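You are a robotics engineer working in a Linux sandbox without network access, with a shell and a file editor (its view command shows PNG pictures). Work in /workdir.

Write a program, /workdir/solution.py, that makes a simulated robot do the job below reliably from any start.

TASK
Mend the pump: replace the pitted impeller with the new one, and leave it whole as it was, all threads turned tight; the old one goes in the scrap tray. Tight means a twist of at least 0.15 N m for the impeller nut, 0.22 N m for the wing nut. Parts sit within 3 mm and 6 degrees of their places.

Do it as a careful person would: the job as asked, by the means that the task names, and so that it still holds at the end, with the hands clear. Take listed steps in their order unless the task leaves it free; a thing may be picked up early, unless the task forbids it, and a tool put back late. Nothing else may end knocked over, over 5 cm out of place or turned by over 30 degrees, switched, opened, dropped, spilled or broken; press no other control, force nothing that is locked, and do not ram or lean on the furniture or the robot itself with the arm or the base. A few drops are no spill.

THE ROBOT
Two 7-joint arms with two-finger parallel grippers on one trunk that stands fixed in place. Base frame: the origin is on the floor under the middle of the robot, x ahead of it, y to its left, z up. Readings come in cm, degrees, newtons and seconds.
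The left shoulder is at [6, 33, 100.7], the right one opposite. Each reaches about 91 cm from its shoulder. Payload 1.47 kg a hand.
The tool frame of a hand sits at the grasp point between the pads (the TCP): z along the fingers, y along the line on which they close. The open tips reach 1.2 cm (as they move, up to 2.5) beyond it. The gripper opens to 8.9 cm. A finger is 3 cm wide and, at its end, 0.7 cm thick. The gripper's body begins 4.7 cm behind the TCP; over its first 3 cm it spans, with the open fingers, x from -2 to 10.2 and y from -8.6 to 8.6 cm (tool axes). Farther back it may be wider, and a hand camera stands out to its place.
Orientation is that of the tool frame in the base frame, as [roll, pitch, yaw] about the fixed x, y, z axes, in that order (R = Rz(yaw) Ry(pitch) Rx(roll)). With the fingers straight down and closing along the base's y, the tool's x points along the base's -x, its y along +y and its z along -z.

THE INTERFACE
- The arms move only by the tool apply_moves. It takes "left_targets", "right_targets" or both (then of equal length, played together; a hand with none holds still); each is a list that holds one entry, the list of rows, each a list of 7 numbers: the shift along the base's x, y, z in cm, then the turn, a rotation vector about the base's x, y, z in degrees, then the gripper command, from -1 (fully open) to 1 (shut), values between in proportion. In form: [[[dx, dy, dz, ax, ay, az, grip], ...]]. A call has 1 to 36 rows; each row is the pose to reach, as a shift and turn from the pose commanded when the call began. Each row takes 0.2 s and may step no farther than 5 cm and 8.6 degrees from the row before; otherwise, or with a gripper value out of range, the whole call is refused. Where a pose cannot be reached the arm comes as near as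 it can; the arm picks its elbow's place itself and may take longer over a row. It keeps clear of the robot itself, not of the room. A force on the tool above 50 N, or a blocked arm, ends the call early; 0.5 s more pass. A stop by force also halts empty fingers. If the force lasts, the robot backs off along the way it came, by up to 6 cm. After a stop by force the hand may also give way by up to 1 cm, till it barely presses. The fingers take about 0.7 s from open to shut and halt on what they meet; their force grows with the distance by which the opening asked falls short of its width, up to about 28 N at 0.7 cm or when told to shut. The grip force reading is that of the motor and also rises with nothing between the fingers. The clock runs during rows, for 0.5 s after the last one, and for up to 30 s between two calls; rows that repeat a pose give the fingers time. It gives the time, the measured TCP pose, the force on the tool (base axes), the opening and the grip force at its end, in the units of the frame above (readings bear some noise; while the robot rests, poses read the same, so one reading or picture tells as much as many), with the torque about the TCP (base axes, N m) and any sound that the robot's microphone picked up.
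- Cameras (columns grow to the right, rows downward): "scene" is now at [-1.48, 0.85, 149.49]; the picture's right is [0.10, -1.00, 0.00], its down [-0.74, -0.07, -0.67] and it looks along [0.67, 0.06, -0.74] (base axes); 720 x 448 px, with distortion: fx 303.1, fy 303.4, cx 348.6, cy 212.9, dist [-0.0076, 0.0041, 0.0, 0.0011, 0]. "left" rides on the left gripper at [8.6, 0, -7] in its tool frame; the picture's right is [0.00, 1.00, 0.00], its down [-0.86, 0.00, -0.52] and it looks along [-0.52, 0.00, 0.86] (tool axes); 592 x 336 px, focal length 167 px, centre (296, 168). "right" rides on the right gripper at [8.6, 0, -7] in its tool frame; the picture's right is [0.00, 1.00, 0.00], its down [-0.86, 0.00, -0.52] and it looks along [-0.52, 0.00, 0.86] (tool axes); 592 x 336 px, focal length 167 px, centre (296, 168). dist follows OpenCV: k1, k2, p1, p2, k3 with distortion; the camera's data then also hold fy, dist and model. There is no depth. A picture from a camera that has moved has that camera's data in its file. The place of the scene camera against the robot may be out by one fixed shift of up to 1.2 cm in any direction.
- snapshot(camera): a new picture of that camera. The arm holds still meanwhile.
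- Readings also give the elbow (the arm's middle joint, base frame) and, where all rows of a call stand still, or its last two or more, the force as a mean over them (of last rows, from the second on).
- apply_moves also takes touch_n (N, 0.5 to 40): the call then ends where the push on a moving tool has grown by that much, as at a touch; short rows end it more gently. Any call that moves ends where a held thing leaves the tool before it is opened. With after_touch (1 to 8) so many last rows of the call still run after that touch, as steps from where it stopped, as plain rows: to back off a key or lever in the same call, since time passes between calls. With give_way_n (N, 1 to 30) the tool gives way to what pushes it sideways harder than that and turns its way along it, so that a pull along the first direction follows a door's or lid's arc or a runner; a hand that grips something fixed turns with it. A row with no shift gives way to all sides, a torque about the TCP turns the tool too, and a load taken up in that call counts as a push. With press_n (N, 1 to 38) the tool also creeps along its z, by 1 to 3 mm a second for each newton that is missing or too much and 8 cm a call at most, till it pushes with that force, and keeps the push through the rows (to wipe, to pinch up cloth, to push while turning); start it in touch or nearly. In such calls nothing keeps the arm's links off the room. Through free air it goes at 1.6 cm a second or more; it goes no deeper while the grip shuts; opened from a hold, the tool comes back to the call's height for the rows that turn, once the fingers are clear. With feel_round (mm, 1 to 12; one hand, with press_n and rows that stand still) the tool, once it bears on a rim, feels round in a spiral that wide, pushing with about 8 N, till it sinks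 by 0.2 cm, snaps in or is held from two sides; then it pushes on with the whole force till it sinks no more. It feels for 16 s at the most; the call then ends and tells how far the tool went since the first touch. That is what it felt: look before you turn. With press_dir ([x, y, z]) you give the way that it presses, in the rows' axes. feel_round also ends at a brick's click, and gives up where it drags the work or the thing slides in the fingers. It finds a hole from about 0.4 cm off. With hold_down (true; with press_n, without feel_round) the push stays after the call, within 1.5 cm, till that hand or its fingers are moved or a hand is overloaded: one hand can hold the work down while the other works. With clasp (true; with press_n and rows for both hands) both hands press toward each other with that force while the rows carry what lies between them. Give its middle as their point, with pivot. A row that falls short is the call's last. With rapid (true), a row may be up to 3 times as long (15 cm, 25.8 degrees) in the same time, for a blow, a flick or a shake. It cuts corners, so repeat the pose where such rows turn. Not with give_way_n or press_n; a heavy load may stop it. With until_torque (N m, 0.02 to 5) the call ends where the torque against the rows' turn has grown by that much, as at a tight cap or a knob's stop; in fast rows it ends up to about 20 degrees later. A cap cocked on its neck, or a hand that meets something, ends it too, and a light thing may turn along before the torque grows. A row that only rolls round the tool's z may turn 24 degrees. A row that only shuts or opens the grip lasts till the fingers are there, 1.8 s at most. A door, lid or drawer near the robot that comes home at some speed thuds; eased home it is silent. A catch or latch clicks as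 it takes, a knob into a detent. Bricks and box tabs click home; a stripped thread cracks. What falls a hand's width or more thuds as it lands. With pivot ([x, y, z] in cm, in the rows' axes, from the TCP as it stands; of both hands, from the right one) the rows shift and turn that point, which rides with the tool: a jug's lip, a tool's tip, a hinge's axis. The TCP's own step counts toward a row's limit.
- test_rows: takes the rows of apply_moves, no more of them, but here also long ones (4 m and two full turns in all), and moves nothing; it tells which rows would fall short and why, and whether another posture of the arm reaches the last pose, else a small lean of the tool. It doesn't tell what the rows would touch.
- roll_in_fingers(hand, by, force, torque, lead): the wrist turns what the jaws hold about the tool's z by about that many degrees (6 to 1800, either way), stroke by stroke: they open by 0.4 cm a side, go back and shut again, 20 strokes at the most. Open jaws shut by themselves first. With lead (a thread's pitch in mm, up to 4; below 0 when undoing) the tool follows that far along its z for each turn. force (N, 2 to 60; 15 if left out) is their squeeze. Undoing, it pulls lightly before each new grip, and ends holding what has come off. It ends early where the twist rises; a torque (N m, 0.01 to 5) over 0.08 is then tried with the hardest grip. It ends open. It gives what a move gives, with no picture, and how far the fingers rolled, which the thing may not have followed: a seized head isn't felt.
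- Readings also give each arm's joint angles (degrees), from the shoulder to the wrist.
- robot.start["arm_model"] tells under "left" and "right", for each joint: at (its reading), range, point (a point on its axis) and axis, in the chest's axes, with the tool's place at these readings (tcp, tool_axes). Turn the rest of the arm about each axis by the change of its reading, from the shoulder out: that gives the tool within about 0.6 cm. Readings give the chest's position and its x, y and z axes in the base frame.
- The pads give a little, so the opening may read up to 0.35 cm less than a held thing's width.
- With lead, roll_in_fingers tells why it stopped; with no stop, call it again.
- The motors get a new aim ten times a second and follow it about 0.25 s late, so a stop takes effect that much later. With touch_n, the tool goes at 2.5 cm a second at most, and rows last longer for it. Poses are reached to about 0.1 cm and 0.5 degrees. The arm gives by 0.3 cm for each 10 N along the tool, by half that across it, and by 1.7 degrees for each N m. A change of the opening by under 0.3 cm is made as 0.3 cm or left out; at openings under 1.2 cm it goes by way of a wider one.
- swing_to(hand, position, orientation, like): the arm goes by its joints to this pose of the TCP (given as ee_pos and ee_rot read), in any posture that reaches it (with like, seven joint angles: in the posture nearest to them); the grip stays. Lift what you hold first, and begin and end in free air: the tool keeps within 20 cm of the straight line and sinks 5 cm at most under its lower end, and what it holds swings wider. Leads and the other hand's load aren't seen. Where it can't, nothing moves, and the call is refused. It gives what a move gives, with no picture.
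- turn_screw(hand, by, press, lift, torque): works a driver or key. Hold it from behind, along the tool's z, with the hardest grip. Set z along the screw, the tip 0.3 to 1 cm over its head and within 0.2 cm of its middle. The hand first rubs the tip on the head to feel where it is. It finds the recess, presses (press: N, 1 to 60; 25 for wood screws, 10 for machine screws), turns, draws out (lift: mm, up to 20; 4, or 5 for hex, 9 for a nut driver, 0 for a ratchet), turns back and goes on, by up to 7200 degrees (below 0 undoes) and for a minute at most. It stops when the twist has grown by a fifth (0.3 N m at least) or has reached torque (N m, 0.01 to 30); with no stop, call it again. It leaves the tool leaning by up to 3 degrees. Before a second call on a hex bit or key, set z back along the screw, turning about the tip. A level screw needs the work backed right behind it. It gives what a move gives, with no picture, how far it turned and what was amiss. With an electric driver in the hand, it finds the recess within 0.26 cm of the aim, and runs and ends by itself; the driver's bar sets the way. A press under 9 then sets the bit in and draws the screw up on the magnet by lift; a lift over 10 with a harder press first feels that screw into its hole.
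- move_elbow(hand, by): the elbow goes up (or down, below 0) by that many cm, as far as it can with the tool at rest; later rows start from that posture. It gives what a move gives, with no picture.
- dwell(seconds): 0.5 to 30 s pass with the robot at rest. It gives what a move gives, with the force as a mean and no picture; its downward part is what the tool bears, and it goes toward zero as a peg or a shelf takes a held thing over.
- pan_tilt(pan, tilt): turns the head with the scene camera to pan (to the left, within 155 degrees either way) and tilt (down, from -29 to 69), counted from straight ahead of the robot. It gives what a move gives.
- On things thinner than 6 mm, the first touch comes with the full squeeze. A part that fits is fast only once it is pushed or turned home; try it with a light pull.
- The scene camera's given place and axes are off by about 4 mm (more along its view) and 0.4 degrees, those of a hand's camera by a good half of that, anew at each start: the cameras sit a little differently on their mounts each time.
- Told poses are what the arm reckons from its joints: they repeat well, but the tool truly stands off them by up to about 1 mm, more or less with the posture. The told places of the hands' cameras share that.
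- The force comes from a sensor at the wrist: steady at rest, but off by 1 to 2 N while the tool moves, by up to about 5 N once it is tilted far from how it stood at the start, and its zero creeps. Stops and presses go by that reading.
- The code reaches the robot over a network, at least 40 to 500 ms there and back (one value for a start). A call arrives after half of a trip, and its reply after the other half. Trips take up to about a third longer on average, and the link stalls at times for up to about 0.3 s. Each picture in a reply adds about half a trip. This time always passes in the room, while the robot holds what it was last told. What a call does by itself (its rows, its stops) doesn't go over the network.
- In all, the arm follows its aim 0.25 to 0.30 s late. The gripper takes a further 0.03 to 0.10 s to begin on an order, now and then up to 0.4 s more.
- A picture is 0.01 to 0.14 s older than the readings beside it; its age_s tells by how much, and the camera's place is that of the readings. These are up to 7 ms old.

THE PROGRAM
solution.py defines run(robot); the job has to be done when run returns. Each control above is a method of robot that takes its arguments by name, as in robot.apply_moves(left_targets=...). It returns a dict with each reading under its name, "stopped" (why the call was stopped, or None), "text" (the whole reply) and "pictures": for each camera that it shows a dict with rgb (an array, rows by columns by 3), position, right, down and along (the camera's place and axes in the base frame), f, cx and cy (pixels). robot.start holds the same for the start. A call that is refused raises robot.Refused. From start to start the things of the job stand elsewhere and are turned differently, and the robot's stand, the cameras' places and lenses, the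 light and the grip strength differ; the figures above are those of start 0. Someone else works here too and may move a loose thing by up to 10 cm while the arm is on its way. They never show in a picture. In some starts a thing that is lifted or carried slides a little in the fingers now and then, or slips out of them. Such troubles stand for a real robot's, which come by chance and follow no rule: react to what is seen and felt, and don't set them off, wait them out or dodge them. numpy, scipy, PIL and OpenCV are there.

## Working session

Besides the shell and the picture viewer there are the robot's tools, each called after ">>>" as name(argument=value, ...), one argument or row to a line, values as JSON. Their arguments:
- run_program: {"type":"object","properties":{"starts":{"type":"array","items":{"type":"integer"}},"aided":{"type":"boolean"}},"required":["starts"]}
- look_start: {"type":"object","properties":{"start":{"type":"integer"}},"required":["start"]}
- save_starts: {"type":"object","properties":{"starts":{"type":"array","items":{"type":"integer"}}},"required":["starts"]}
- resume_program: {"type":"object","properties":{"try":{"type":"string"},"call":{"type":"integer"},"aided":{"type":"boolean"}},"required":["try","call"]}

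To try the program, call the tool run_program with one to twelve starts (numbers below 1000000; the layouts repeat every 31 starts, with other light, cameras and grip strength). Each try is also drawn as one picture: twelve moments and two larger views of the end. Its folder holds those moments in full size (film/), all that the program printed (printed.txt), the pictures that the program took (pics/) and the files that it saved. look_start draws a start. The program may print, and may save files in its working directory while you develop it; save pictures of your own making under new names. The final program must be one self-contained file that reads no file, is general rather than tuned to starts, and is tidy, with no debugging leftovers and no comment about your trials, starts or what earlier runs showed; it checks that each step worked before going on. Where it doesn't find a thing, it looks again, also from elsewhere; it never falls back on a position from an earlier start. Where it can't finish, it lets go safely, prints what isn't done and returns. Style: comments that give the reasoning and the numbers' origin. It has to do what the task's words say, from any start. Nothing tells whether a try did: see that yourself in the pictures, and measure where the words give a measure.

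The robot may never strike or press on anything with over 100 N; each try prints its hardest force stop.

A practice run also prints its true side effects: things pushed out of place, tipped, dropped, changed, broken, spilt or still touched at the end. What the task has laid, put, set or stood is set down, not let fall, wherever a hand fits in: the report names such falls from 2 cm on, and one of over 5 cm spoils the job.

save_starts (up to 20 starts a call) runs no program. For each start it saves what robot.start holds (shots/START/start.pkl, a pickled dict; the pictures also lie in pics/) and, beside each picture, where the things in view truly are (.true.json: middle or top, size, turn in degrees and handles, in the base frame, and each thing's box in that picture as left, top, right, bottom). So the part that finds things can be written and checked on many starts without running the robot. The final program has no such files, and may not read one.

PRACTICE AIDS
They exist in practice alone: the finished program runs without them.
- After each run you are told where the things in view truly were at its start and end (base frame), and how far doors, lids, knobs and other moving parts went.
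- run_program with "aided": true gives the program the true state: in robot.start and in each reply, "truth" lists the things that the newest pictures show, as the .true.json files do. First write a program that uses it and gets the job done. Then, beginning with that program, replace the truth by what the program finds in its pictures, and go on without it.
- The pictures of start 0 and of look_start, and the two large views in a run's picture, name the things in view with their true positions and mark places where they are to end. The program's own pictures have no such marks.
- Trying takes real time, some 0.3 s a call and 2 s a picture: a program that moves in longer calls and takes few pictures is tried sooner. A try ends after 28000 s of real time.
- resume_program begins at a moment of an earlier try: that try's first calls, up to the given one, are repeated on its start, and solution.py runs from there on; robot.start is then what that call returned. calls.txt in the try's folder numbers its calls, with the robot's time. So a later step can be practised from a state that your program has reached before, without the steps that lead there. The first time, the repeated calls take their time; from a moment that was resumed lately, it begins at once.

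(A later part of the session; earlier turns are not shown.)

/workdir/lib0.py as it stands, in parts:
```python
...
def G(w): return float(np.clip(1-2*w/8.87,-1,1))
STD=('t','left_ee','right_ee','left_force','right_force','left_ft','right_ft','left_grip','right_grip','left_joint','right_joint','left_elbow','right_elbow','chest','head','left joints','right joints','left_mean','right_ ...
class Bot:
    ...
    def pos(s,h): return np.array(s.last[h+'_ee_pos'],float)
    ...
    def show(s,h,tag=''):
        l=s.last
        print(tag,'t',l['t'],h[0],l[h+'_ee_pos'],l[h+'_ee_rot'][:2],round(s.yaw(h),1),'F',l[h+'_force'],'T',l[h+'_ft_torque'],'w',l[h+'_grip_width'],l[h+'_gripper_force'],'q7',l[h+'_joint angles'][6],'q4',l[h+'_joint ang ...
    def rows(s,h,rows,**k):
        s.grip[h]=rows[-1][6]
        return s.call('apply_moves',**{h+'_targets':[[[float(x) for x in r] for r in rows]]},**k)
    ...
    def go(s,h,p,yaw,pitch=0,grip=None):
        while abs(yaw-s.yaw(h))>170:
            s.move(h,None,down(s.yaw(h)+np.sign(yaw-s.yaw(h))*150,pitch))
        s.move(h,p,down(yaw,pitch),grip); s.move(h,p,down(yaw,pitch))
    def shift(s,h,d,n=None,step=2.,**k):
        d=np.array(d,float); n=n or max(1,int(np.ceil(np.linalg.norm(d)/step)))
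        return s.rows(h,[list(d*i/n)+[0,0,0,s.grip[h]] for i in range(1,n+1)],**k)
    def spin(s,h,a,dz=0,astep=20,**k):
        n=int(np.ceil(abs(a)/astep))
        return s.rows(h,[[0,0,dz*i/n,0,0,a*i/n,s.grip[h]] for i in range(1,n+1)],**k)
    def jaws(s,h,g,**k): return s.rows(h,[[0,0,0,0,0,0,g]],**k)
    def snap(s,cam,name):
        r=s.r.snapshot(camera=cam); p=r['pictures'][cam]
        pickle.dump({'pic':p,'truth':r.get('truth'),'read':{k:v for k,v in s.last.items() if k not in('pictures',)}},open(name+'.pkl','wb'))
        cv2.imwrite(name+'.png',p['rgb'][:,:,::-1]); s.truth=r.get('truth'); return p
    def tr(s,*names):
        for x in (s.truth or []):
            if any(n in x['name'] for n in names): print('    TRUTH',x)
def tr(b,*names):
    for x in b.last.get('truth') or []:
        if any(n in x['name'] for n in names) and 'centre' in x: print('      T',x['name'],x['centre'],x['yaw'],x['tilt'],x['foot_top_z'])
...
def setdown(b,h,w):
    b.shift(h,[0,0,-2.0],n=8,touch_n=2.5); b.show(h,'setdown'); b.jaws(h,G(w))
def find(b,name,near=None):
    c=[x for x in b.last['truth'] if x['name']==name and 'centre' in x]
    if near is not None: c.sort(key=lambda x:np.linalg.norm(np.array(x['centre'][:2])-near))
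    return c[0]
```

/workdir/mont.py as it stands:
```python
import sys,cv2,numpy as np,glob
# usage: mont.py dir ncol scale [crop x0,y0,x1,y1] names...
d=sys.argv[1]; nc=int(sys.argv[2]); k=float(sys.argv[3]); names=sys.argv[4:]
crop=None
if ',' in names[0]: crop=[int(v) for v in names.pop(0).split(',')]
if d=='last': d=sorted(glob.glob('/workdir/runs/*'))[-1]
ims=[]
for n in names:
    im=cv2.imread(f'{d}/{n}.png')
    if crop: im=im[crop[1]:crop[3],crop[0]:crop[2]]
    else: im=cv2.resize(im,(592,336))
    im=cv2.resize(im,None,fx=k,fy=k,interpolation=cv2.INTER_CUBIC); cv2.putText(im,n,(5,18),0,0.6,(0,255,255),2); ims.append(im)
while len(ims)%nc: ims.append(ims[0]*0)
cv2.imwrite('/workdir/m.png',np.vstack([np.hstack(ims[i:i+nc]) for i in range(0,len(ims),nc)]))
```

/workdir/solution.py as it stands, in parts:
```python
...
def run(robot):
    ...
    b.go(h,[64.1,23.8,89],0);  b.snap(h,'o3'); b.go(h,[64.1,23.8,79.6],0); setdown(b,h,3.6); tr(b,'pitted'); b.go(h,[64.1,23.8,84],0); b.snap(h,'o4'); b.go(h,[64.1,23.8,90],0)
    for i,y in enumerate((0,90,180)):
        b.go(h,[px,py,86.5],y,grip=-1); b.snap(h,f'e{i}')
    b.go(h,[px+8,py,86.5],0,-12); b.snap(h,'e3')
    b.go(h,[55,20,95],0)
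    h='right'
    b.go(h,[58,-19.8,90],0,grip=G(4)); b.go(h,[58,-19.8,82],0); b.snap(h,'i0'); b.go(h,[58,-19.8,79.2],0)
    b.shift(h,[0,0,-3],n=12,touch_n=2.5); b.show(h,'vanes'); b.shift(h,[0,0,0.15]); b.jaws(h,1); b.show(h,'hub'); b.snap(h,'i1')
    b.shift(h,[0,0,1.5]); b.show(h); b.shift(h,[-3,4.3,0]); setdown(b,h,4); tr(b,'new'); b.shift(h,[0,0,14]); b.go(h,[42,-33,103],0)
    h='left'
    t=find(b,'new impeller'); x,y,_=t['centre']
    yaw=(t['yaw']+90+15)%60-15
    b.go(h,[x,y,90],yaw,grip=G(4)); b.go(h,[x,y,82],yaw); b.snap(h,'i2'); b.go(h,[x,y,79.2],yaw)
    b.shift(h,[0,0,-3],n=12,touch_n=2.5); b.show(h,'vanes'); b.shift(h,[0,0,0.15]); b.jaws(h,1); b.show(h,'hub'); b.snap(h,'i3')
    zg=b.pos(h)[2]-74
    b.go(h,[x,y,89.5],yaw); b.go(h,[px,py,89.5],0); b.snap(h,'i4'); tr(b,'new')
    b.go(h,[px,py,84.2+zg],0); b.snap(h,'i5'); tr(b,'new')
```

>>> resume_program(
  try="007_start0",
  call=120,
  aided=true,
)

```text
start 0: the program ran to its end; ended at 587 s after 100 calls; force stops 0; side effects: pump impeller is still touched; picture: runs/008_start0/film.png
truly, at the start (base frame, cm): new impeller middle [58.0, -19.8, 75.3], turned -58.0 degrees; pump cover middle [68.0, 5.0, 83.2], turned -90.0 degrees; wing nut middle [68.0, 11.8, 83.4], turned -90.0 degrees; wing nut middle [68.0, -1.8, 83.4], turned -90.0 degrees; scrap tray top [64.1, 23.8, 74.4], turned -69.0 degrees; scrap tray middle [64.1, 23.8, 75.5], turned -69.0 degrees
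truly, at the end (base frame, cm): new impeller middle [68.1, 5.0, 85.6], turned -90.0 degrees; pump cover middle [54.5, 5.0, 75.8], turned -90.0 degrees; impeller nut middle [52.0, 24.0, 74.8], turned 86.0 degrees; wing nut middle [54.2, 16.9, 75.1], turned 161.0 degrees; wing nut middle [54.0, -7.0, 75.1], turned 160.0 degrees; pitted impeller middle [68.0, 5.0, 81.1], turned -90.0 degrees; scrap tray top [64.1, 23.8, 74.4], turned -69.0 degrees; scrap tray middle [64.1, 23.8, 75.5], turned -69.0 degrees; leaflet middle [90.8, 16.4, 87.3], turned -96.0 degrees
47] [-180.0, 0.2] 0.1 F [-0.2, -0.5, 0.5] T [0.07, -0.03, 0.0] w 0.0 22.1 q7 -144.5 q4 60.8
      T pitted impeller [68.0, 5.0, 81.1] -90.0 0 [79.8, 82.4]
up t 484.1 l [68.0, 4.92, 87.48] [-180.0, 0.2] 0.1 F [-0.4, -0.4, -0.1] T [0.07, -0.05, -0.01] w 0.0 23.2 q7 -144.7 q4 59.7
      T pitted impeller [68.0, 5.0, 81.1] -90.0 0 [79.8, 82.4]
up t 485.5 l [67.97, 4.94, 88.52] [-180.0, 0.2] 0.1 F [-0.2, -0.2, 0.0] T [0.02, -0.03, -0.02] w 0.0 22.5 q7 -144.9 q4 58.8
      T pitted impeller [68.0, 5.0, 81.1] -90.0 0 [79.8, 82.4]
setdown t 495.7 l [64.03, 23.87, 77.58] [-179.7, 0.0] -0.1 F [-0.2, -0.2, 0.4] T [0.03, -0.03, 0.0] w 0.0 22.7 q7 -155.6 q4 98.2
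      T pitted impeller [68.0, 5.0, 81.1] -90.0 0 [79.8, 82.4]
   >> apply_moves left hand out of reach, approached as far as the arm can: row 1 (row 1: the arm is stretched; short by 1.3 cm and 5.0 degrees)
   >> apply_moves left hand out of reach, approached as far as the arm can: row 1 (row 1: the arm is stretched; short by 1.5 cm and 5.0 degrees)
   >> apply_moves stopped in row 9 (right hand): the force on the tool changed by as much as was asked; the commanded pose now lies on the row's line, as far along as the tool got
vanes t 543.3 r [58.05, -19.83, 77.45] [-180.0, -0.1] -0.1 F [1.1, 0.4, 0.6] T [-0.13, 0.13, 0.0] w 4.01 0.1 q7 -175.3 q4 112.3
hub t 545.7 r [58.0, -19.76, 77.55] [-180.0, -0.1] -0.1 F [1.0, 0.0, 0.3] T [-0.06, 0.15, -0.01] w 2.21 28.2 q7 -174.1 q4 112.5
 t 547.4 r [57.91, -19.76, 79.07] [-180.0, -0.1] 0.0 F [0.2, 0.7, -2.0] T [-0.1, 0.05, -0.01] w 2.21 27.4 q7 -171.9 q4 112.5
   >> apply_moves stopped in row 8 (right hand): the force on the tool changed by as much as was asked; the commanded pose now lies on the row's line, as far along as the tool got
setdown t 551.5 r [55.01, -15.46, 77.55] [-180.0, -0.1] -0.1 F [0.8, 0.6, -2.0] T [-0.08, 0.11, -0.01] w 2.21 28.0 q7 -165.9 q4 116.6
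      T new impeller [55.0, -15.4, 75.3] -58.0 0 [74.0, 76.6]
   >> apply_moves stopped in row 10 (left hand): the force on the tool changed by as much as was asked; the commanded pose now lies on the row's line, as far along as the tool got
vanes t 572.8 l [55.05, -15.43, 77.44] [179.8, 0.1] 31.9 F [0.0, -0.4, 0.7] T [0.03, -0.02, -0.01] w 4.05 0.7 q7 -90.1 q4 59.3
hub t 576.3 l [54.96, -15.38, 77.57] [179.8, 0.1] 31.9 F [0.4, -1.0, 1.8] T [-0.08, -0.15, 0.0] w 2.21 28.3 q7 -89.9 q4 59.9
      T new impeller [68.1, 5.0, 87.3] -90.0 0 [85.9, 88.6]
      T new impeller [68.1, 5.0, 85.5] -90.0 0 [84.2, 86.9]
```

```bash
cd /workdir; d=$(ls -d runs/* | tail -1); echo $d; cat $d/printed.txt; tail -1 $d/calls.txt;  python3 mont.py last 5 2 206,90,386,280 n4 n5 n6 n7 o0 o1 o2 o3 o4 e0 e1 e2 e3 i0 i1 i2 i3 i4 i5
```

```text
runs/008_start0
   >> roll_in_fingers fingers rolled: -850.0 | strokes: 6
roll t 345.9 l [67.98, 5.06, 85.62] [-179.6, 0.4] 334.7 F [-0.2, -0.4, 0.1] T [0.06, -0.02, 0.0] w 3.26 0.1 q7 167.1 q4 62.0
      T impeller nut [68.0, 5.0, 83.5] 64.0 0 [82.7, 84.3]
   >> roll_in_fingers fingers rolled: -890.0 | strokes: 6
roll t 417.7 l [67.92, 5.06, 86.0] [179.5, 0.6] 324.2 F [-0.3, -0.4, 0.2] T [0.04, -0.04, -0.01] w 3.23 0.0 q7 159.9 q4 63.2
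      T impeller nut [68.0, 5.0, 83.8] -129.0 0 [83.0, 84.6]
   >> roll_in_fingers fingers rolled: -180.0 | strokes: 2 | stopped: it has come off its thread and is still held
roll t 434.8 l [67.93, 5.03, 86.55] [179.7, 0.6] 324.1 F [-0.2, -0.2, -0.1] T [0.03, -0.03, -0.01] w 2.21 28.4 q7 160.0 q4 62.5
      T impeller nut [68.0, 5.0, 84.4] 50.0 1 [83.5, 85.2]
      T impeller nut [68.0, 5.0, 86.8] 50.0 1 [86.0, 87.7]
   >> apply_moves stopped in row 6 (left hand): the force on the tool changed by as much as was asked; the commanded pose now lies on the row's line, as far along as the tool got
setdown t 456.5 l [51.97, 24.05, 76.99] [-179.9, 0.0] 0.3 F [0.1, -0.7, 0.7] T [0.09, 0.03, 0.0] w 2.21 28.4 q7 -154.5 q4 128.3
      T impeller nut [52.0, 24.0, 74.8] 86.0 0 [74.0, 75.6]
   >> apply_moves stopped in row 9 (left hand): the force on the tool changed by as much as was asked; the commanded pose now lies on the row's line, as far along as the tool got
vanes t 475.7 l [68.0, 4.96, 83.31] [179.9, 0.0] 0.0 F [-0.7, -0.2, 1.0] T [0.01, -0.05, -0.01] w 3.16 0.3 q7 -144.0 q4 62.4
hub t 478.2 l [68.01, 5.0, 83.49] [179.8, 0.0] 0.0 F [0.2, 0.4, 0.1] T [0.07, -0.03, 0.0] w 2.21 27.7 q7 -144.0 q4 62.4
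up t 480.1 l [67.98, 5.02, 84.41] [179.9, 0.0] 0.0 F [0.4, -0.2, -1.7] T [0.05, -0.02, 0.0] w 2.21 27.8 q7 -144.2 q4 62.1
      T pitted impeller [68.0, 5.0, 82.0] -90.0 0 [80.7, 83.3]
up t 481.4 l [67.96, 5.02, 85.43] [179.9, 0.0] 0.0 F [-0.2, -0.2, -1.8] T [0.05, -0.04, -0.01] w 2.21 28.2 q7 -144.4 q4 61.2
      T pitted impeller [68.0, 5.0, 83.1] -90.0 0 [81.8, 84.4]
   >> apply_moves stopped in row 2 (left hand): the held thing left the tool; the commanded pose is now the measured one
up t 482.9 l [67.97, 4.96, 86.47] [-180.0, 0.2] 0.1 F [-0.2, -0.5, 0.5] T [0.07, -0.03, 0.0] w 0.0 22.1 q7 -144.5 q4 60.8
      T pitted impeller [68.0, 5.0, 81.1] -90.0 0 [79.8, 82.4]
up t 484.1 l [68.0, 4.92, 87.48] [-180.0, 0.2] 0.1 F [-0.4, -0.4, -0.1] T [0.07, -0.05, -0.01] w 0.0 23.2 q7 -144.7 q4 59.7
      T pitted impeller [68.0, 5.0, 81.1] -90.0 0 [79.8, 82.4]
up t 485.5 l [67.97, 4.94, 88.52] [-180.0, 0.2] 0.1 F [-0.2, -0.2, 0.0] T [0.02, -0.03, -0.02] w 0.0 22.5 q7 -144.9 q4 58.8
      T pitted impeller [68.0, 5.0, 81.1] -90.0 0 [79.8, 82.4]
setdown t 495.7 l [64.03, 23.87, 77.58] [-179.7, 0.0] -0.1 F [-0.2, -0.2, 0.4] T [0.03, -0.03, 0.0] w 0.0 22.7 q7 -155.6 q4 98.2
      T pitted impeller [68.0, 5.0, 81.1] -90.0 0 [79.8, 82.4]
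   >> apply_moves left hand out of reach, approached as far as the arm can: row 1 (row 1: the arm is stretched; short by 1.3 cm and 5.0 degrees)
   >> apply_moves left hand out of reach, approached as far as the arm can: row 1 (row 1: the arm is stretched; short by 1.5 cm and 5.0 degrees)
   >> apply_moves stopped in row 9 (right hand): the force on the tool changed by as much as was asked; the commanded pose now lies on the row's line, as far along as the tool got
vanes t 543.3 r [58.05, -19.83, 77.45] [-180.0, -0.1] -0.1 F [1.1, 0.4, 0.6] T [-0.13, 0.13, 0.0] w 4.01 0.1 q7 -175.3 q4 112.3
hub t 545.7 r [58.0, -19.76, 77.55] [-180.0, -0.1] -0.1 F [1.0, 0.0, 0.3] T [-0.06, 0.15, -0.01] w 2.21 28.2 q7 -174.1 q4 112.5
 t 547.4 r [57.91, -19.76, 79.07] [-180.0, -0.1] 0.0 F [0.2, 0.7, -2.0] T [-0.1, 0.05, -0.01] w 2.21 27.4 q7 -171.9 q4 112.5
   >> apply_moves stopped in row 8 (right hand): the force on the tool changed by as much as was asked; the commanded pose now lies on the row's line, as far along as the tool got
setdown t 551.5 r [55.01, -15.46, 77.55] [-180.0, -0.1] -0.1 F [0.8, 0.6, -2.0] T [-0.08, 0.11, -0.01] w 2.21 28.0 q7 -165.9 q4 116.6
      T new impeller [55.0, -15.4, 75.3] -58.0 0 [74.0, 76.6]
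   >> apply_moves stopped in row 10 (left hand): the force on the tool changed by as much as was asked; the commanded pose now lies on the row's line, as far along as the tool got
vanes t 572.8 l [55.05, -15.43, 77.44] [179.8, 0.1] 31.9 F [0.0, -0.4, 0.7] T [0.03, -0.02, -0.01] w 4.05 0.7 q7 -90.1 q4 59.3
hub t 576.3 l [54.96, -15.38, 77.57] [179.8, 0.1] 31.9 F [0.4, -1.0, 1.8] T [-0.08, -0.15, 0.0] w 2.21 28.3 q7 -89.9 q4 59.9
      T new impeller [68.1, 5.0, 87.3] -90.0 0 [85.9, 88.6]
      T new impeller [68.1, 5.0, 85.5] -90.0 0 [84.2, 86.9]
220 587.1 s snapshot
```

View /workdir/m.png

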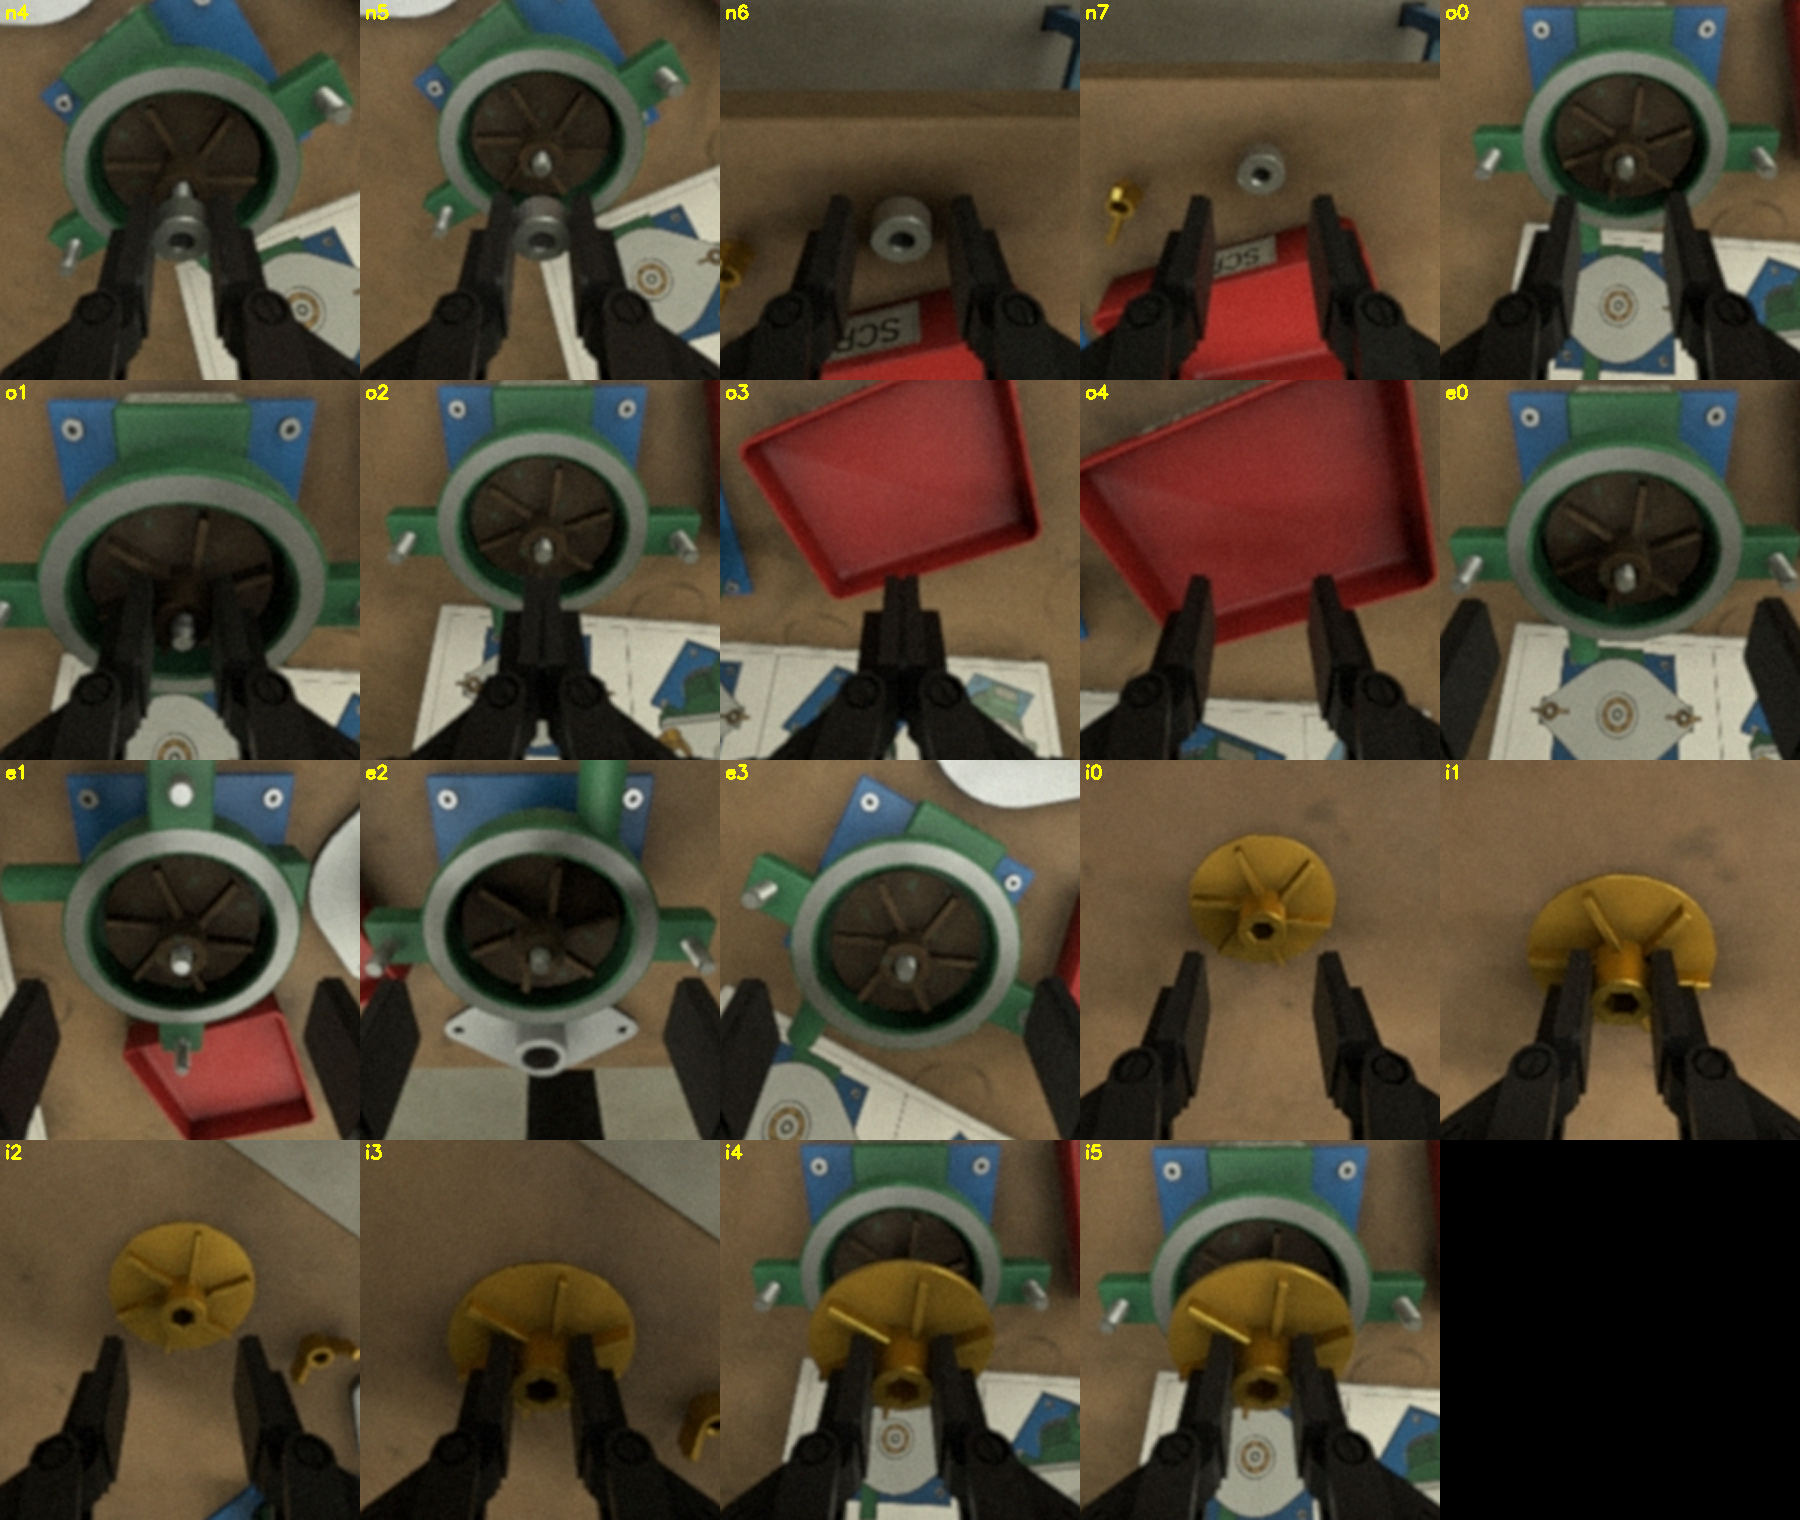

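```bash
cd /workdir; cat lib0.py > solution.py; cat >> solution.py <<'E'
def run(robot):
    b=Bot(robot); h='left'; b.grip[h]=1
    px,py=68,5
    b.go(h,[px,py,89.5],0); b.go(h,[55,-15,89.5],20); b.go(h,[55,-15,78.6],20); setdown(b,h,4); b.go(h,[55,-15,89.5],20)
    b.go(h,[px,py,89],0,grip=G(3.2))
    b.go(h,[px,py,83.5],0); b.jaws(h,1); b.show(h,'hub')
    b.shift(h,[0,0,5],n=8); b.show(h,'up'); tr(b,'pitted')
    b.snap(h,'o2')
    b.go(h,[64.1,23.8,89],0);  b.snap(h,'o3'); b.go(h,[64.1,23.8,79.],0); setdown(b,h,3.6); tr(b,'pitted'); b.go(h,[64.1,23.8,84],0); b.snap(h,'o4'); b.go(h,[64.1,23.8,90],0)
    for i,y in enumerate((0,90,180)):
        b.go(h,[px,py,86.5],y,grip=-1); b.snap(h,f'e{i}')
    b.go(h,[px,py,87],0,grip=1)
    b.shift(h,[0,0,-3],n=12,touch_n=2.5); b.show(h,'shaft top'); b.shift(h,[0,0,1.5])
    b.go(h,[px,py+6.8,87],0); b.shift(h,[0,0,-3],n=12,touch_n=2.5); b.show(h,'stud top'); b.shift(h,[0,0,3.5])
    t=find(b,'new impeller') if 0 else None
    b.go(h,[55,-15,89.5],20,grip=G(4)); b.snap(h,'i1')
    t=find(b,'new impeller'); x,y,_=t['centre']
    yaw=(t['yaw']+90+15)%60-15
    b.go(h,[x,y,77.6],yaw); b.jaws(h,1); b.show(h,'hub'); b.snap(h,'i3')
    zg=b.pos(h)[2]-74
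    b.go(h,[x,y,89.5],yaw); b.go(h,[px,py,89.5],0); b.snap(h,'i4'); tr(b,'new')
    b.go(h,[px,py,83.9+zg],0); b.snap(h,'i5'); tr(b,'new')
E
```

```text
(no output)
```

>>> resume_program(
  try="008_start0",
  call=220,
  aided=true,
)

```text
start 0: the program ran to its end; ended at 690 s after 62 calls; force stops 6, the hardest at 71 N; side effects: pump impeller is still touched; picture: runs/009_start0/film.png
truly, at the start (base frame, cm): new impeller middle [58.0, -19.8, 75.3], turned -58.0 degrees; pump cover middle [68.0, 5.0, 83.2], turned -90.0 degrees; wing nut middle [68.0, 11.8, 83.4], turned -90.0 degrees; wing nut middle [68.0, -1.8, 83.4], turned -90.0 degrees; scrap tray top [64.1, 23.8, 74.4], turned -69.0 degrees; scrap tray middle [64.1, 23.8, 75.5], turned -69.0 degrees
truly, at the end (base frame, cm): new impeller middle [68.1, 5.0, 85.3], turned -90.0 degrees; pump cover middle [54.5, 5.0, 75.8], turned -90.0 degrees; impeller nut middle [52.1, 23.9, 74.8], turned 83.0 degrees; wing nut middle [54.2, 16.9, 75.1], turned 161.0 degrees; wing nut middle [54.0, -7.0, 75.1], turned 160.0 degrees; pitted impeller middle [64.1, 23.8, 75.7], turned -90.0 degrees; scrap tray top [64.1, 23.8, 74.4], turned -69.0 degrees; scrap tray middle [64.1, 23.8, 75.5], turned -69.0 degrees; leaflet middle [90.8, 16.4, 87.3], turned -96.0 degrees
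force on the tool passed its limit at 58 N (the readings are from after the stop); the commanded pose is now the measured one
   >> apply_moves stops so far: 7, the hardest at 71 N
   >> apply_moves stops so far: 7, the hardest at 71 N
   >> apply_moves stops so far: 7, the hardest at 71 N
   >> apply_moves stops so far: 7, the hardest at 71 N
   >> apply_moves stops so far: 7, the hardest at 71 N
   >> apply_moves stops so far: 7, the hardest at 71 N
   >> apply_moves stops so far: 7, the hardest at 71 N
   >> apply_moves stops so far: 7, the hardest at 71 N
   >> apply_moves stops so far: 7, the hardest at 71 N
   >> apply_moves stops so far: 7, the hardest at 71 N
   >> apply_moves stops so far: 7, the hardest at 71 N
   >> apply_moves stops so far: 7, the hardest at 71 N | stopped in row 8 (left hand): the force on the tool changed by as much as was asked; the commanded pose now lies on the row's line, as far along as the tool got
shaft top t 662.0 l [68.01, 5.01, 85.47] [-179.8, -0.1] 0.2 F [-0.7, -0.3, 0.7] T [0.07, -0.05, 0.0] w 0.0 23.0 q7 -144.8 q4 61.2
   >> apply_moves stops so far: 7, the hardest at 71 N
   >> apply_moves stops so far: 7, the hardest at 71 N
   >> apply_moves stops so far: 7, the hardest at 71 N
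   >> apply_moves stops so far: 7, the hardest at 71 N | stopped in row 8 (left hand): the force on the tool changed by as much as was asked; the commanded pose now lies on the row's line, as far along as the tool got
stud top t 668.3 l [68.06, 11.81, 85.56] [-179.8, 0.0] 0.3 F [-0.3, -0.5, 0.7] T [0.08, 0.01, 0.01] w 0.0 22.2 q7 -149.1 q4 72.6
   >> apply_moves stops so far: 7, the hardest at 71 N
   >> apply_moves stops so far: 7, the hardest at 71 N
   >> apply_moves stops so far: 7, the hardest at 71 N
   >> apply_moves stops so far: 7, the hardest at 71 N
   >> apply_moves stops so far: 7, the hardest at 71 N
   >> apply_moves stops so far: 7, the hardest at 71 N
hub t 679.0 l [55.14, -15.18, 77.64] [-180.0, -0.2] 20.3 F [-0.3, 0.1, 0.0] T [0.11, -0.03, -0.01] w 2.21 27.9 q7 -104.6 q4 60.7
   >> apply_moves stops so far: 7, the hardest at 71 N
   >> apply_moves stops so far: 7, the hardest at 71 N
   >> apply_moves stops so far: 7, the hardest at 71 N
   >> apply_moves stops so far: 7, the hardest at 71 N
      T new impeller [67.9, 5.0, 87.2] -91.0 0 [85.9, 88.5]
   >> apply_moves stops so far: 7, the hardest at 71 N
   >> apply_moves stops so far: 7, the hardest at 71 N
      T new impeller [68.1, 5.0, 85.2] -90.0 1 [83.9, 86.6]
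```

```bash
cd /workdir; d=$(ls -d runs/* | tail -1); echo $d; cat $d/printed.txt; tail -1 $d/calls.txt;  python3 mont.py last 3 3.3 206,90,386,280 o2 o3 o4 e0 e1 e2 i3 i4 i5
```

```text
runs/009_start0
   >> apply_moves stopped in row 6 (left hand): the force on the tool changed by as much as was asked; the commanded pose now lies on the row's line, as far along as the tool got
setdown t 602.1 l [54.98, -15.0, 77.59] [179.9, -0.1] 19.8 F [-0.2, -0.2, -1.8] T [0.04, -0.03, 0.0] w 2.21 28.2 q7 -105.4 q4 61.7
hub t 614.0 l [68.02, 5.02, 83.52] [179.5, 0.0] 0.1 F [-1.2, 2.1, 0.3] T [0.17, -0.05, 0.03] w 0.95 28.2 q7 -145.0 q4 62.1
   >> apply_moves stops so far: 1 | stopped in row 8 (left hand): the arm was blocked (hand on something outside); the commanded pose is now the measured one
up t 617.0 l [68.06, 5.01, 83.53] [179.4, -1.3] 0.1 F [2.5, 0.0, 0.0] T [0.07, -0.23, -0.01] w 0.95 28.2 q7 -145.7 q4 59.2
      T pitted impeller [64.1, 23.8, 75.7] -90.0 0 [74.4, 77.0]
   >> apply_moves stops so far: 2, the hardest at 50 N | stopped in row 3 (left hand): the force on the tool passed its limit at 50 N (the readings are from after the stop); the commanded pose is now the measured one
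   >> apply_moves stops so far: 3, the hardest at 65 N | stopped in row 3 (left hand): the force on the tool passed its limit at 65 N (the readings are from after the stop); the commanded pose is now the measured one
   >> apply_moves stops so far: 4, the hardest at 65 N | stopped in row 3 (left hand): the force on the tool passed its limit at 62 N (the readings are from after the stop); the commanded pose is now the measured one
   >> apply_moves stops so far: 5, the hardest at 71 N | stopped in row 3 (left hand): the force on the tool passed its limit at 71 N (the readings are from after the stop); the commanded pose is now the measured one
   >> apply_moves stops so far: 5, the hardest at 71 N | stopped in row 3 (left hand): the force on the tool changed by as much as was asked; the commanded pose now lies on the row's line, as far along as the tool got
setdown t 625.1 l [67.54, 5.31, 83.63] [-173.9, 4.7] -1.7 F [0.3, -0.9, -0.1] T [0.19, 0.03, -0.01] w 1.05 27.9 q7 -147.0 q4 77.8
   >> apply_moves stops so far: 5, the hardest at 71 N
      T pitted impeller [64.1, 23.8, 75.7] -90.0 0 [74.4, 77.0]
   >> apply_moves stops so far: 6, the hardest at 71 N | stopped in row 3 (left hand): the force on the tool passed its limit at 50 N (the readings are from after the stop); the commanded pose is now the measured one
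   >> apply_moves stops so far: 7, the hardest at 71 N | stopped in row 3 (left hand): the force on the tool passed its limit at 58 N (the readings are from after the stop); the commanded pose is now the measured one
   >> apply_moves stops so far: 7, the hardest at 71 N
   >> apply_moves stops so far: 7, the hardest at 71 N
   >> apply_moves stops so far: 7, the hardest at 71 N
   >> apply_moves stops so far: 7, the hardest at 71 N
   >> apply_moves stops so far: 7, the hardest at 71 N
   >> apply_moves stops so far: 7, the hardest at 71 N
   >> apply_moves stops so far: 7, the hardest at 71 N
   >> apply_moves stops so far: 7, the hardest at 71 N
   >> apply_moves stops so far: 7, the hardest at 71 N
   >> apply_moves stops so far: 7, the hardest at 71 N
   >> apply_moves stops so far: 7, the hardest at 71 N
   >> apply_moves stops so far: 7, the hardest at 71 N | stopped in row 8 (left hand): the force on the tool changed by as much as was asked; the commanded pose now lies on the row's line, as far along as the tool got
shaft top t 662.0 l [68.01, 5.01, 85.47] [-179.8, -0.1] 0.2 F [-0.7, -0.3, 0.7] T [0.07, -0.05, 0.0] w 0.0 23.0 q7 -144.8 q4 61.2
   >> apply_moves stops so far: 7, the hardest at 71 N
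   >> apply_moves stops so far: 7, the hardest at 71 N
   >> apply_moves stops so far: 7, the hardest at 71 N
   >> apply_moves stops so far: 7, the hardest at 71 N | stopped in row 8 (left hand): the force on the tool changed by as much as was asked; the commanded pose now lies on the row's line, as far along as the tool got
stud top t 668.3 l [68.06, 11.81, 85.56] [-179.8, 0.0] 0.3 F [-0.3, -0.5, 0.7] T [0.08, 0.01, 0.01] w 0.0 22.2 q7 -149.1 q4 72.6
   >> apply_moves stops so far: 7, the hardest at 71 N
   >> apply_moves stops so far: 7, the hardest at 71 N
   >> apply_moves stops so far: 7, the hardest at 71 N
   >> apply_moves stops so far: 7, the hardest at 71 N
   >> apply_moves stops so far: 7, the hardest at 71 N
   >> apply_moves stops so far: 7, the hardest at 71 N
hub t 679.0 l [55.14, -15.18, 77.64] [-180.0, -0.2] 20.3 F [-0.3, 0.1, 0.0] T [0.11, -0.03, -0.01] w 2.21 27.9 q7 -104.6 q4 60.7
   >> apply_moves stops so far: 7, the hardest at 71 N
   >> apply_moves stops so far: 7, the hardest at 71 N
   >> apply_moves stops so far: 7, the hardest at 71 N
   >> apply_moves stops so far: 7, the hardest at 71 N
      T new impeller [67.9, 5.0, 87.2] -91.0 0 [85.9, 88.5]
   >> apply_moves stops so far: 7, the hardest at 71 N
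   >> apply_moves stops so far: 7, the hardest at 71 N
      T new impeller [68.1, 5.0, 85.2] -90.0 1 [83.9, 86.6]
282 690.2 s snapshot
```

View /workdir/m.png

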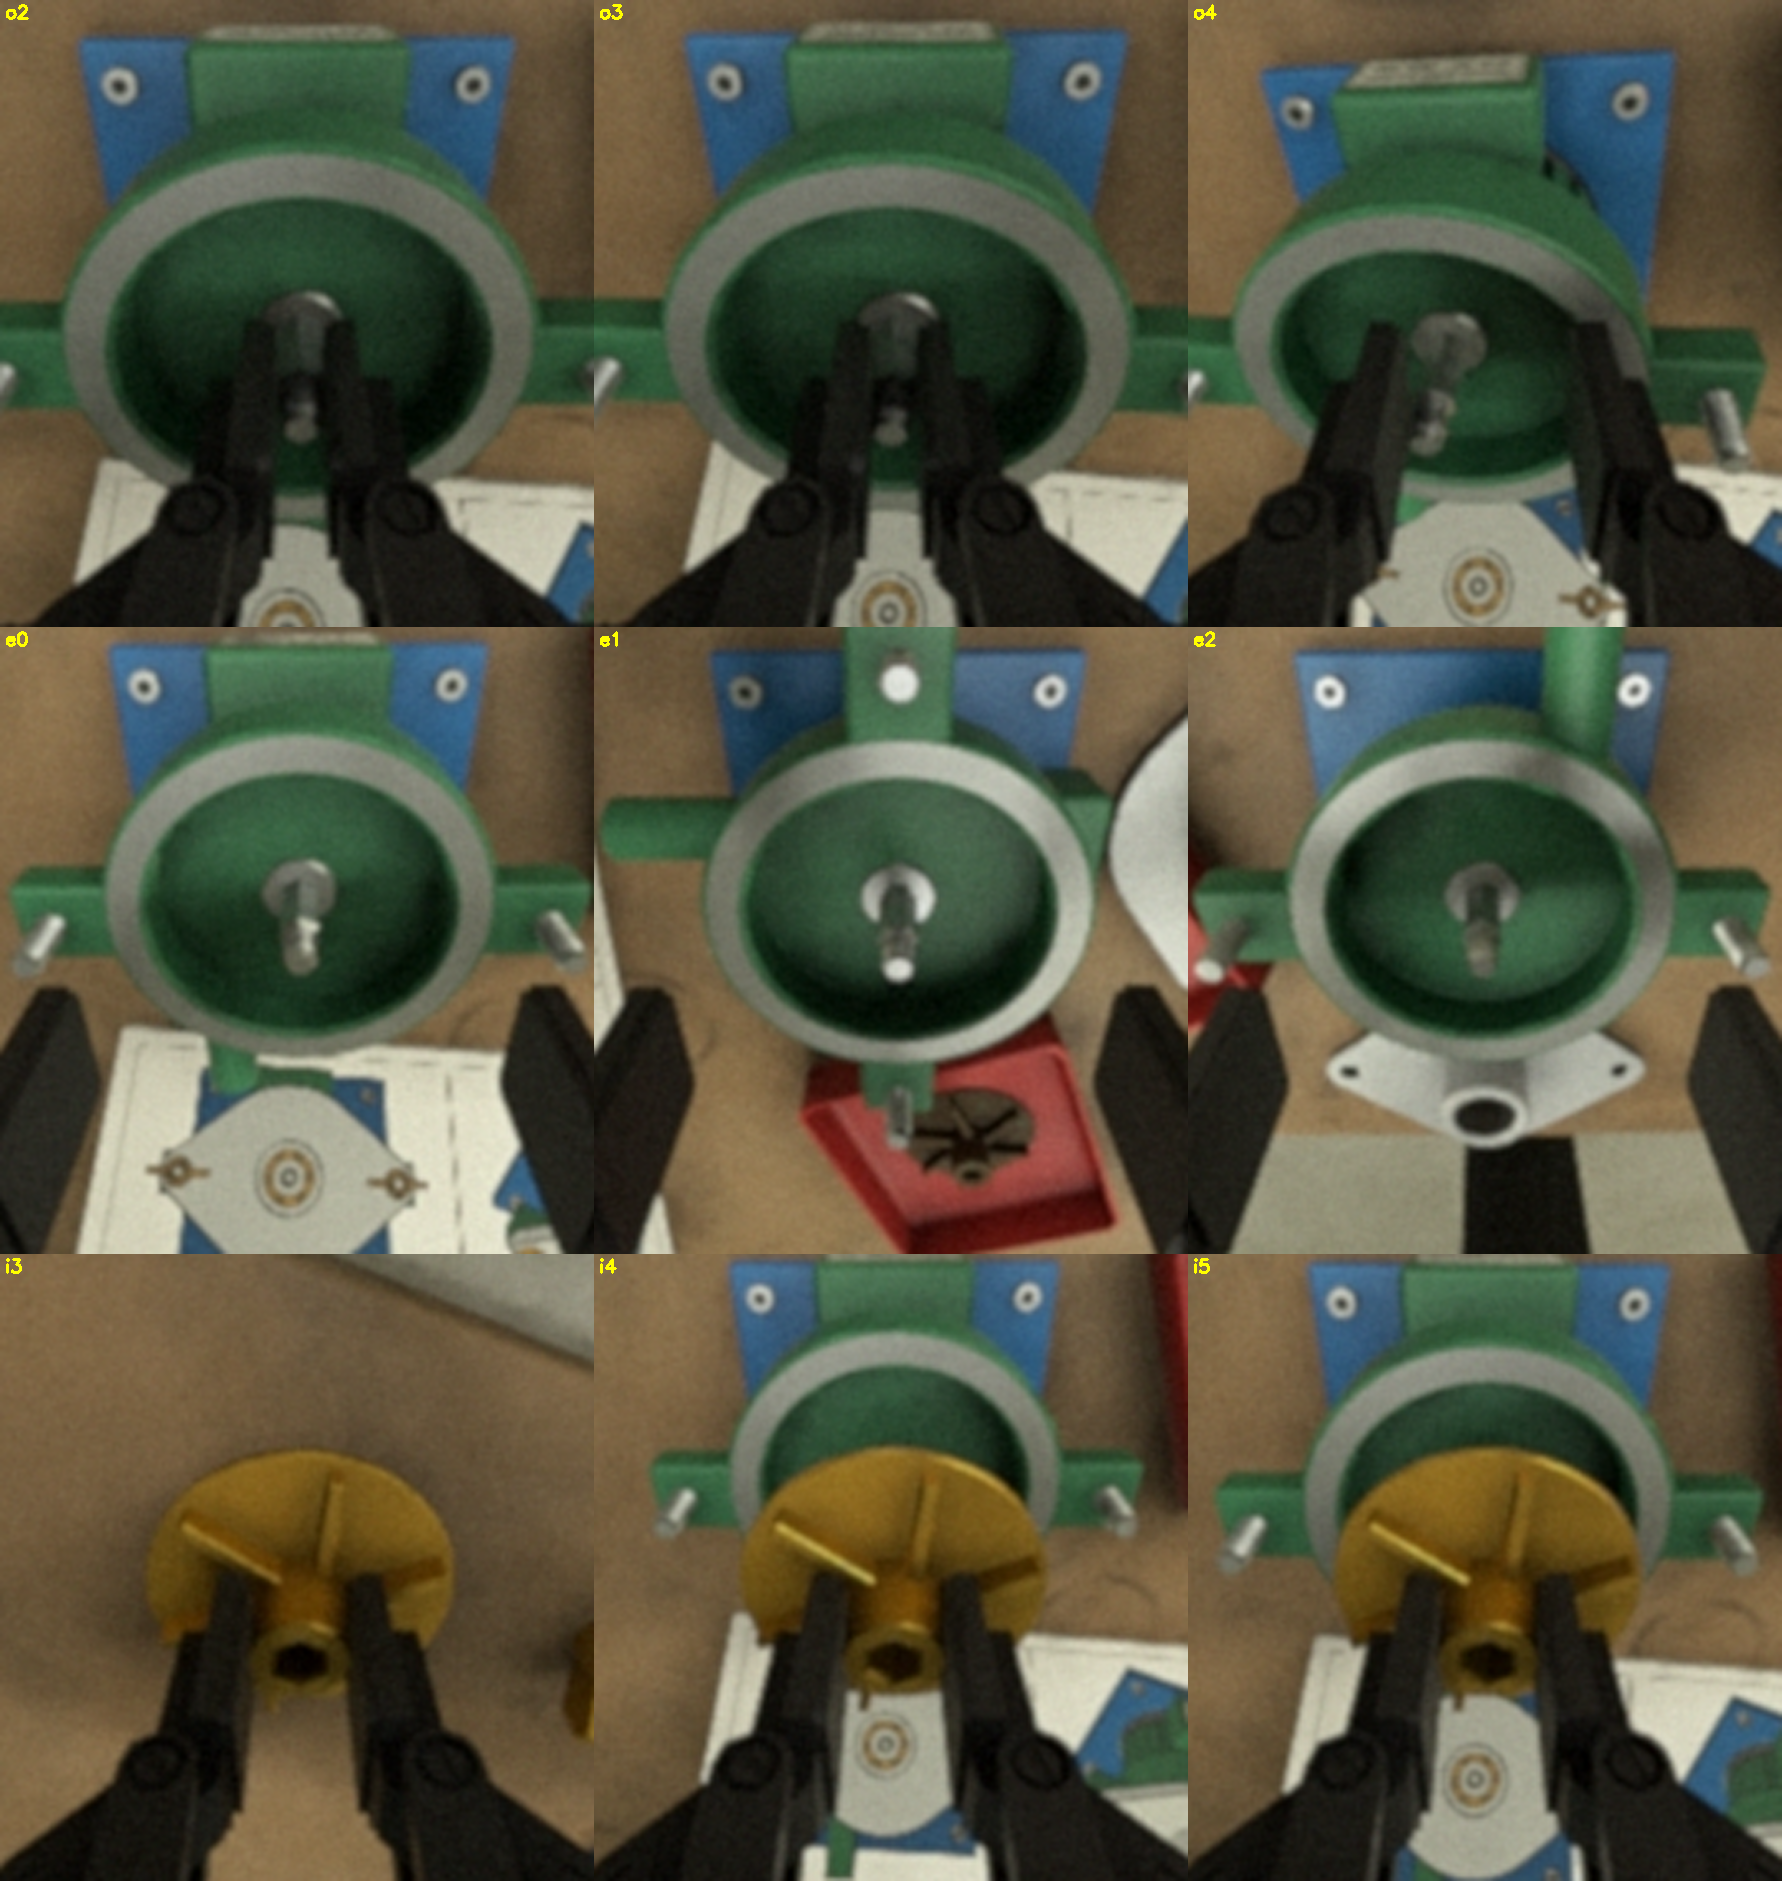

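```bash
cd /workdir; sed -i "s/'left_mean','right_mean')/'left_mean','right_mean','stops so far')/" lib0.py; cat lib0.py > solution.py; cat >> solution.py <<'E'
def run(robot):
    b=Bot(robot); h='left'; b.grip[h]=1
    px,py=68,5
    if abs(b.last['left_grip_width']-2.2)>0.2: print('not held'); return
    z0=b.pos(h)[2]
    for dx,dy,a in [(0,0,0),(0.15,0,0),(0,0.15,0),(0,0.3,0),(0,0,4),(0,0,8),(0,0,15),(0,0,0)]:
        b.go(h,[px+dx,py+dy,z0-0.3],a); tr(b,'new')
        b.shift(h,[0,0,-4.2],n=12,touch_n=5); b.show(h,f'ins {dx} {dy} {a}'); tr(b,'new')
        if abs(b.last['left_grip_width']-2.2)>0.2: print('not held'); return
        if (dx,dy,a)==(0,0.3,0):
            b.rows(h,[[0,0,0,0,0,0,1]]*3,press_n=8,feel_round=4); b.show(h,'feel'); tr(b,'new')
        if a==15:
            b.rows(h,[[0,0,0,0,0,-2*i,1] for i in range(1,13)],press_n=5); b.show(h,'twist'); tr(b,'new')
        b.shift(h,[0,0,z0-0.3-b.pos(h)[2]],n=5); 
        if abs(b.last['left_grip_width']-2.2)>0.2: print('not held'); return
    b.shift(h,[0,0,-4.2],n=12,touch_n=5); b.show(h,'final'); tr(b,'new')
    b.jaws(h,G(3.4)); tr(b,'new'); b.shift(h,[0,0,5]); b.snap(h,'f0')
    b.go(h,[52,24,89],0); b.snap(h,'f1'); t=find(b,'impeller nut'); x,y,_=t['centre']
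    b.go(h,[x,y,76.75],0); b.jaws(h,1); b.show(h,'nut'); b.shift(h,[0,0,11]); b.go(h,[px,py,87.5],300); b.snap(h,'f2')
    for dx,dy in [(0,0),(0.1,0),(0.2,0),(0.3,0),(0,0)]:
        if abs(b.last['left_grip_width']-2.2)>0.2: print('not held'); return
        b.go(h,[px+dx,py+dy,86.3],300); tr(b,'impeller nut')
        b.shift(h,[0,0,-1.2],n=8,touch_n=4); b.show(h,f'nut {dx} {dy}'); tr(b,'impeller nut')
        if dx==0.3:
            b.rows(h,[[0,0,0,0,0,0,1]]*3,press_n=8,feel_round=4); b.show(h,'feel'); tr(b,'impeller nut')
        b.shift(h,[0,0,86.3-b.pos(h)[2]],n=1)
    b.shift(h,[0,0,-1.2],n=8,touch_n=4); b.show(h,'on'); tr(b,'impeller nut')
    for i in range(8):
        b.rows(h,[[0,0,0,0,0,-20*i,1] for i in range(1,16)],press_n=4,until_torque=0.06); b.show(h,'turn'); tr(b,'impeller nut')
        if b.last['stopped']: break
        if i<2:
            z=b.pos(h)[2]; b.shift(h,[0,0,0.45],n=1); b.show(h,'pull'); tr(b,'impeller nut'); b.shift(h,[0,0,-0.45],n=1)
        b.jaws(h,G(3.2)); b.spin(h,300-b.yaw(h),astep=23); b.jaws(h,1)
    if b.yaw(h)<90:  b.jaws(h,G(3.2)); b.spin(h,300-b.yaw(h),astep=23); b.jaws(h,1)
    for i in range(12):
        b.spin(h,-4,astep=2); b.show(h,'tight'); tr(b,'impeller nut')
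        if abs(b.last['left_ft_torque'][2])>0.33: break
    b.jaws(h,G(3.4)); b.shift(h,[0,0,4]); b.snap(h,'f3')
E
```

```text
(no output)
```

>>> resume_program(
  try="009_start0",
  call=282,
  aided=true,
)

```text
start 0: the program ran to its end; ended at 688 s after 0 calls; force stops 6, the hardest at 60 N; side effects: none; picture: runs/010_start0/film.png
truly, at the start (base frame, cm): new impeller middle [58.0, -19.8, 75.3], turned -58.0 degrees; pump cover middle [68.0, 5.0, 83.2], turned -90.0 degrees; wing nut middle [68.0, 11.8, 83.4], turned -90.0 degrees; wing nut middle [68.0, -1.8, 83.4], turned -90.0 degrees; scrap tray top [64.1, 23.8, 74.4], turned -69.0 degrees; scrap tray middle [64.1, 23.8, 75.5], turned -69.0 degrees
truly, at the end (base frame, cm): new impeller middle [55.3, -15.4, 75.3], turned -61.0 degrees; pump cover middle [54.5, 5.0, 75.8], turned -90.0 degrees; impeller nut middle [52.1, 23.9, 74.8], turned 83.0 degrees; wing nut middle [54.2, 16.9, 75.1], turned 161.0 degrees; wing nut middle [54.0, -7.0, 75.1], turned 160.0 degrees; pitted impeller middle [64.1, 23.8, 75.7], turned -90.0 degrees; scrap tray top [64.1, 23.8, 74.4], turned -69.0 degrees; scrap tray middle [64.1, 23.8, 75.5], turned -69.0 degrees; leaflet middle [90.8, 16.4, 87.3], turned -96.0 degrees
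not held
```

```bash
cd /workdir; d=$(ls -d runs/* | tail -1); echo $d; cat $d/printed.txt | sed 's/; the commanded pose now lies.*//; s/stops so far: [0-9]*, the hardest at 71 N//'; tail -1 $d/calls.txt
```

```text
runs/010_start0
not held
282 688.0 s snapshot
```

```bash
cd /workdir; python3 - <<'E'
s=open('solution.py').read()
s=s.replace("""    if abs(b.last['left_grip_width']-2.2)>0.2: print('not held'); return
    z0=b.pos(h)[2]
""","""    b.show(h)
    if abs(b.last['left_grip_width']-2.2)>0.2:
        b.go(h,[55,-15,89.5],20,grip=G(4)); b.snap(h,'i1')
        t=find(b,'new impeller'); x,y,_=t['centre']
        yaw=(t['yaw']+90+15)%60-15
        b.go(h,[x,y,77.6],yaw); b.jaws(h,1); b.show(h,'hub')
        b.go(h,[x,y,89.5],yaw); b.go(h,[px,py,89.5],0); b.go(h,[px,py,87.5],0); b.snap(h,'i4')
    z0=b.pos(h)[2]
""",1)
open('solution.py','w').write(s)
E
```

```text
(no output)
```

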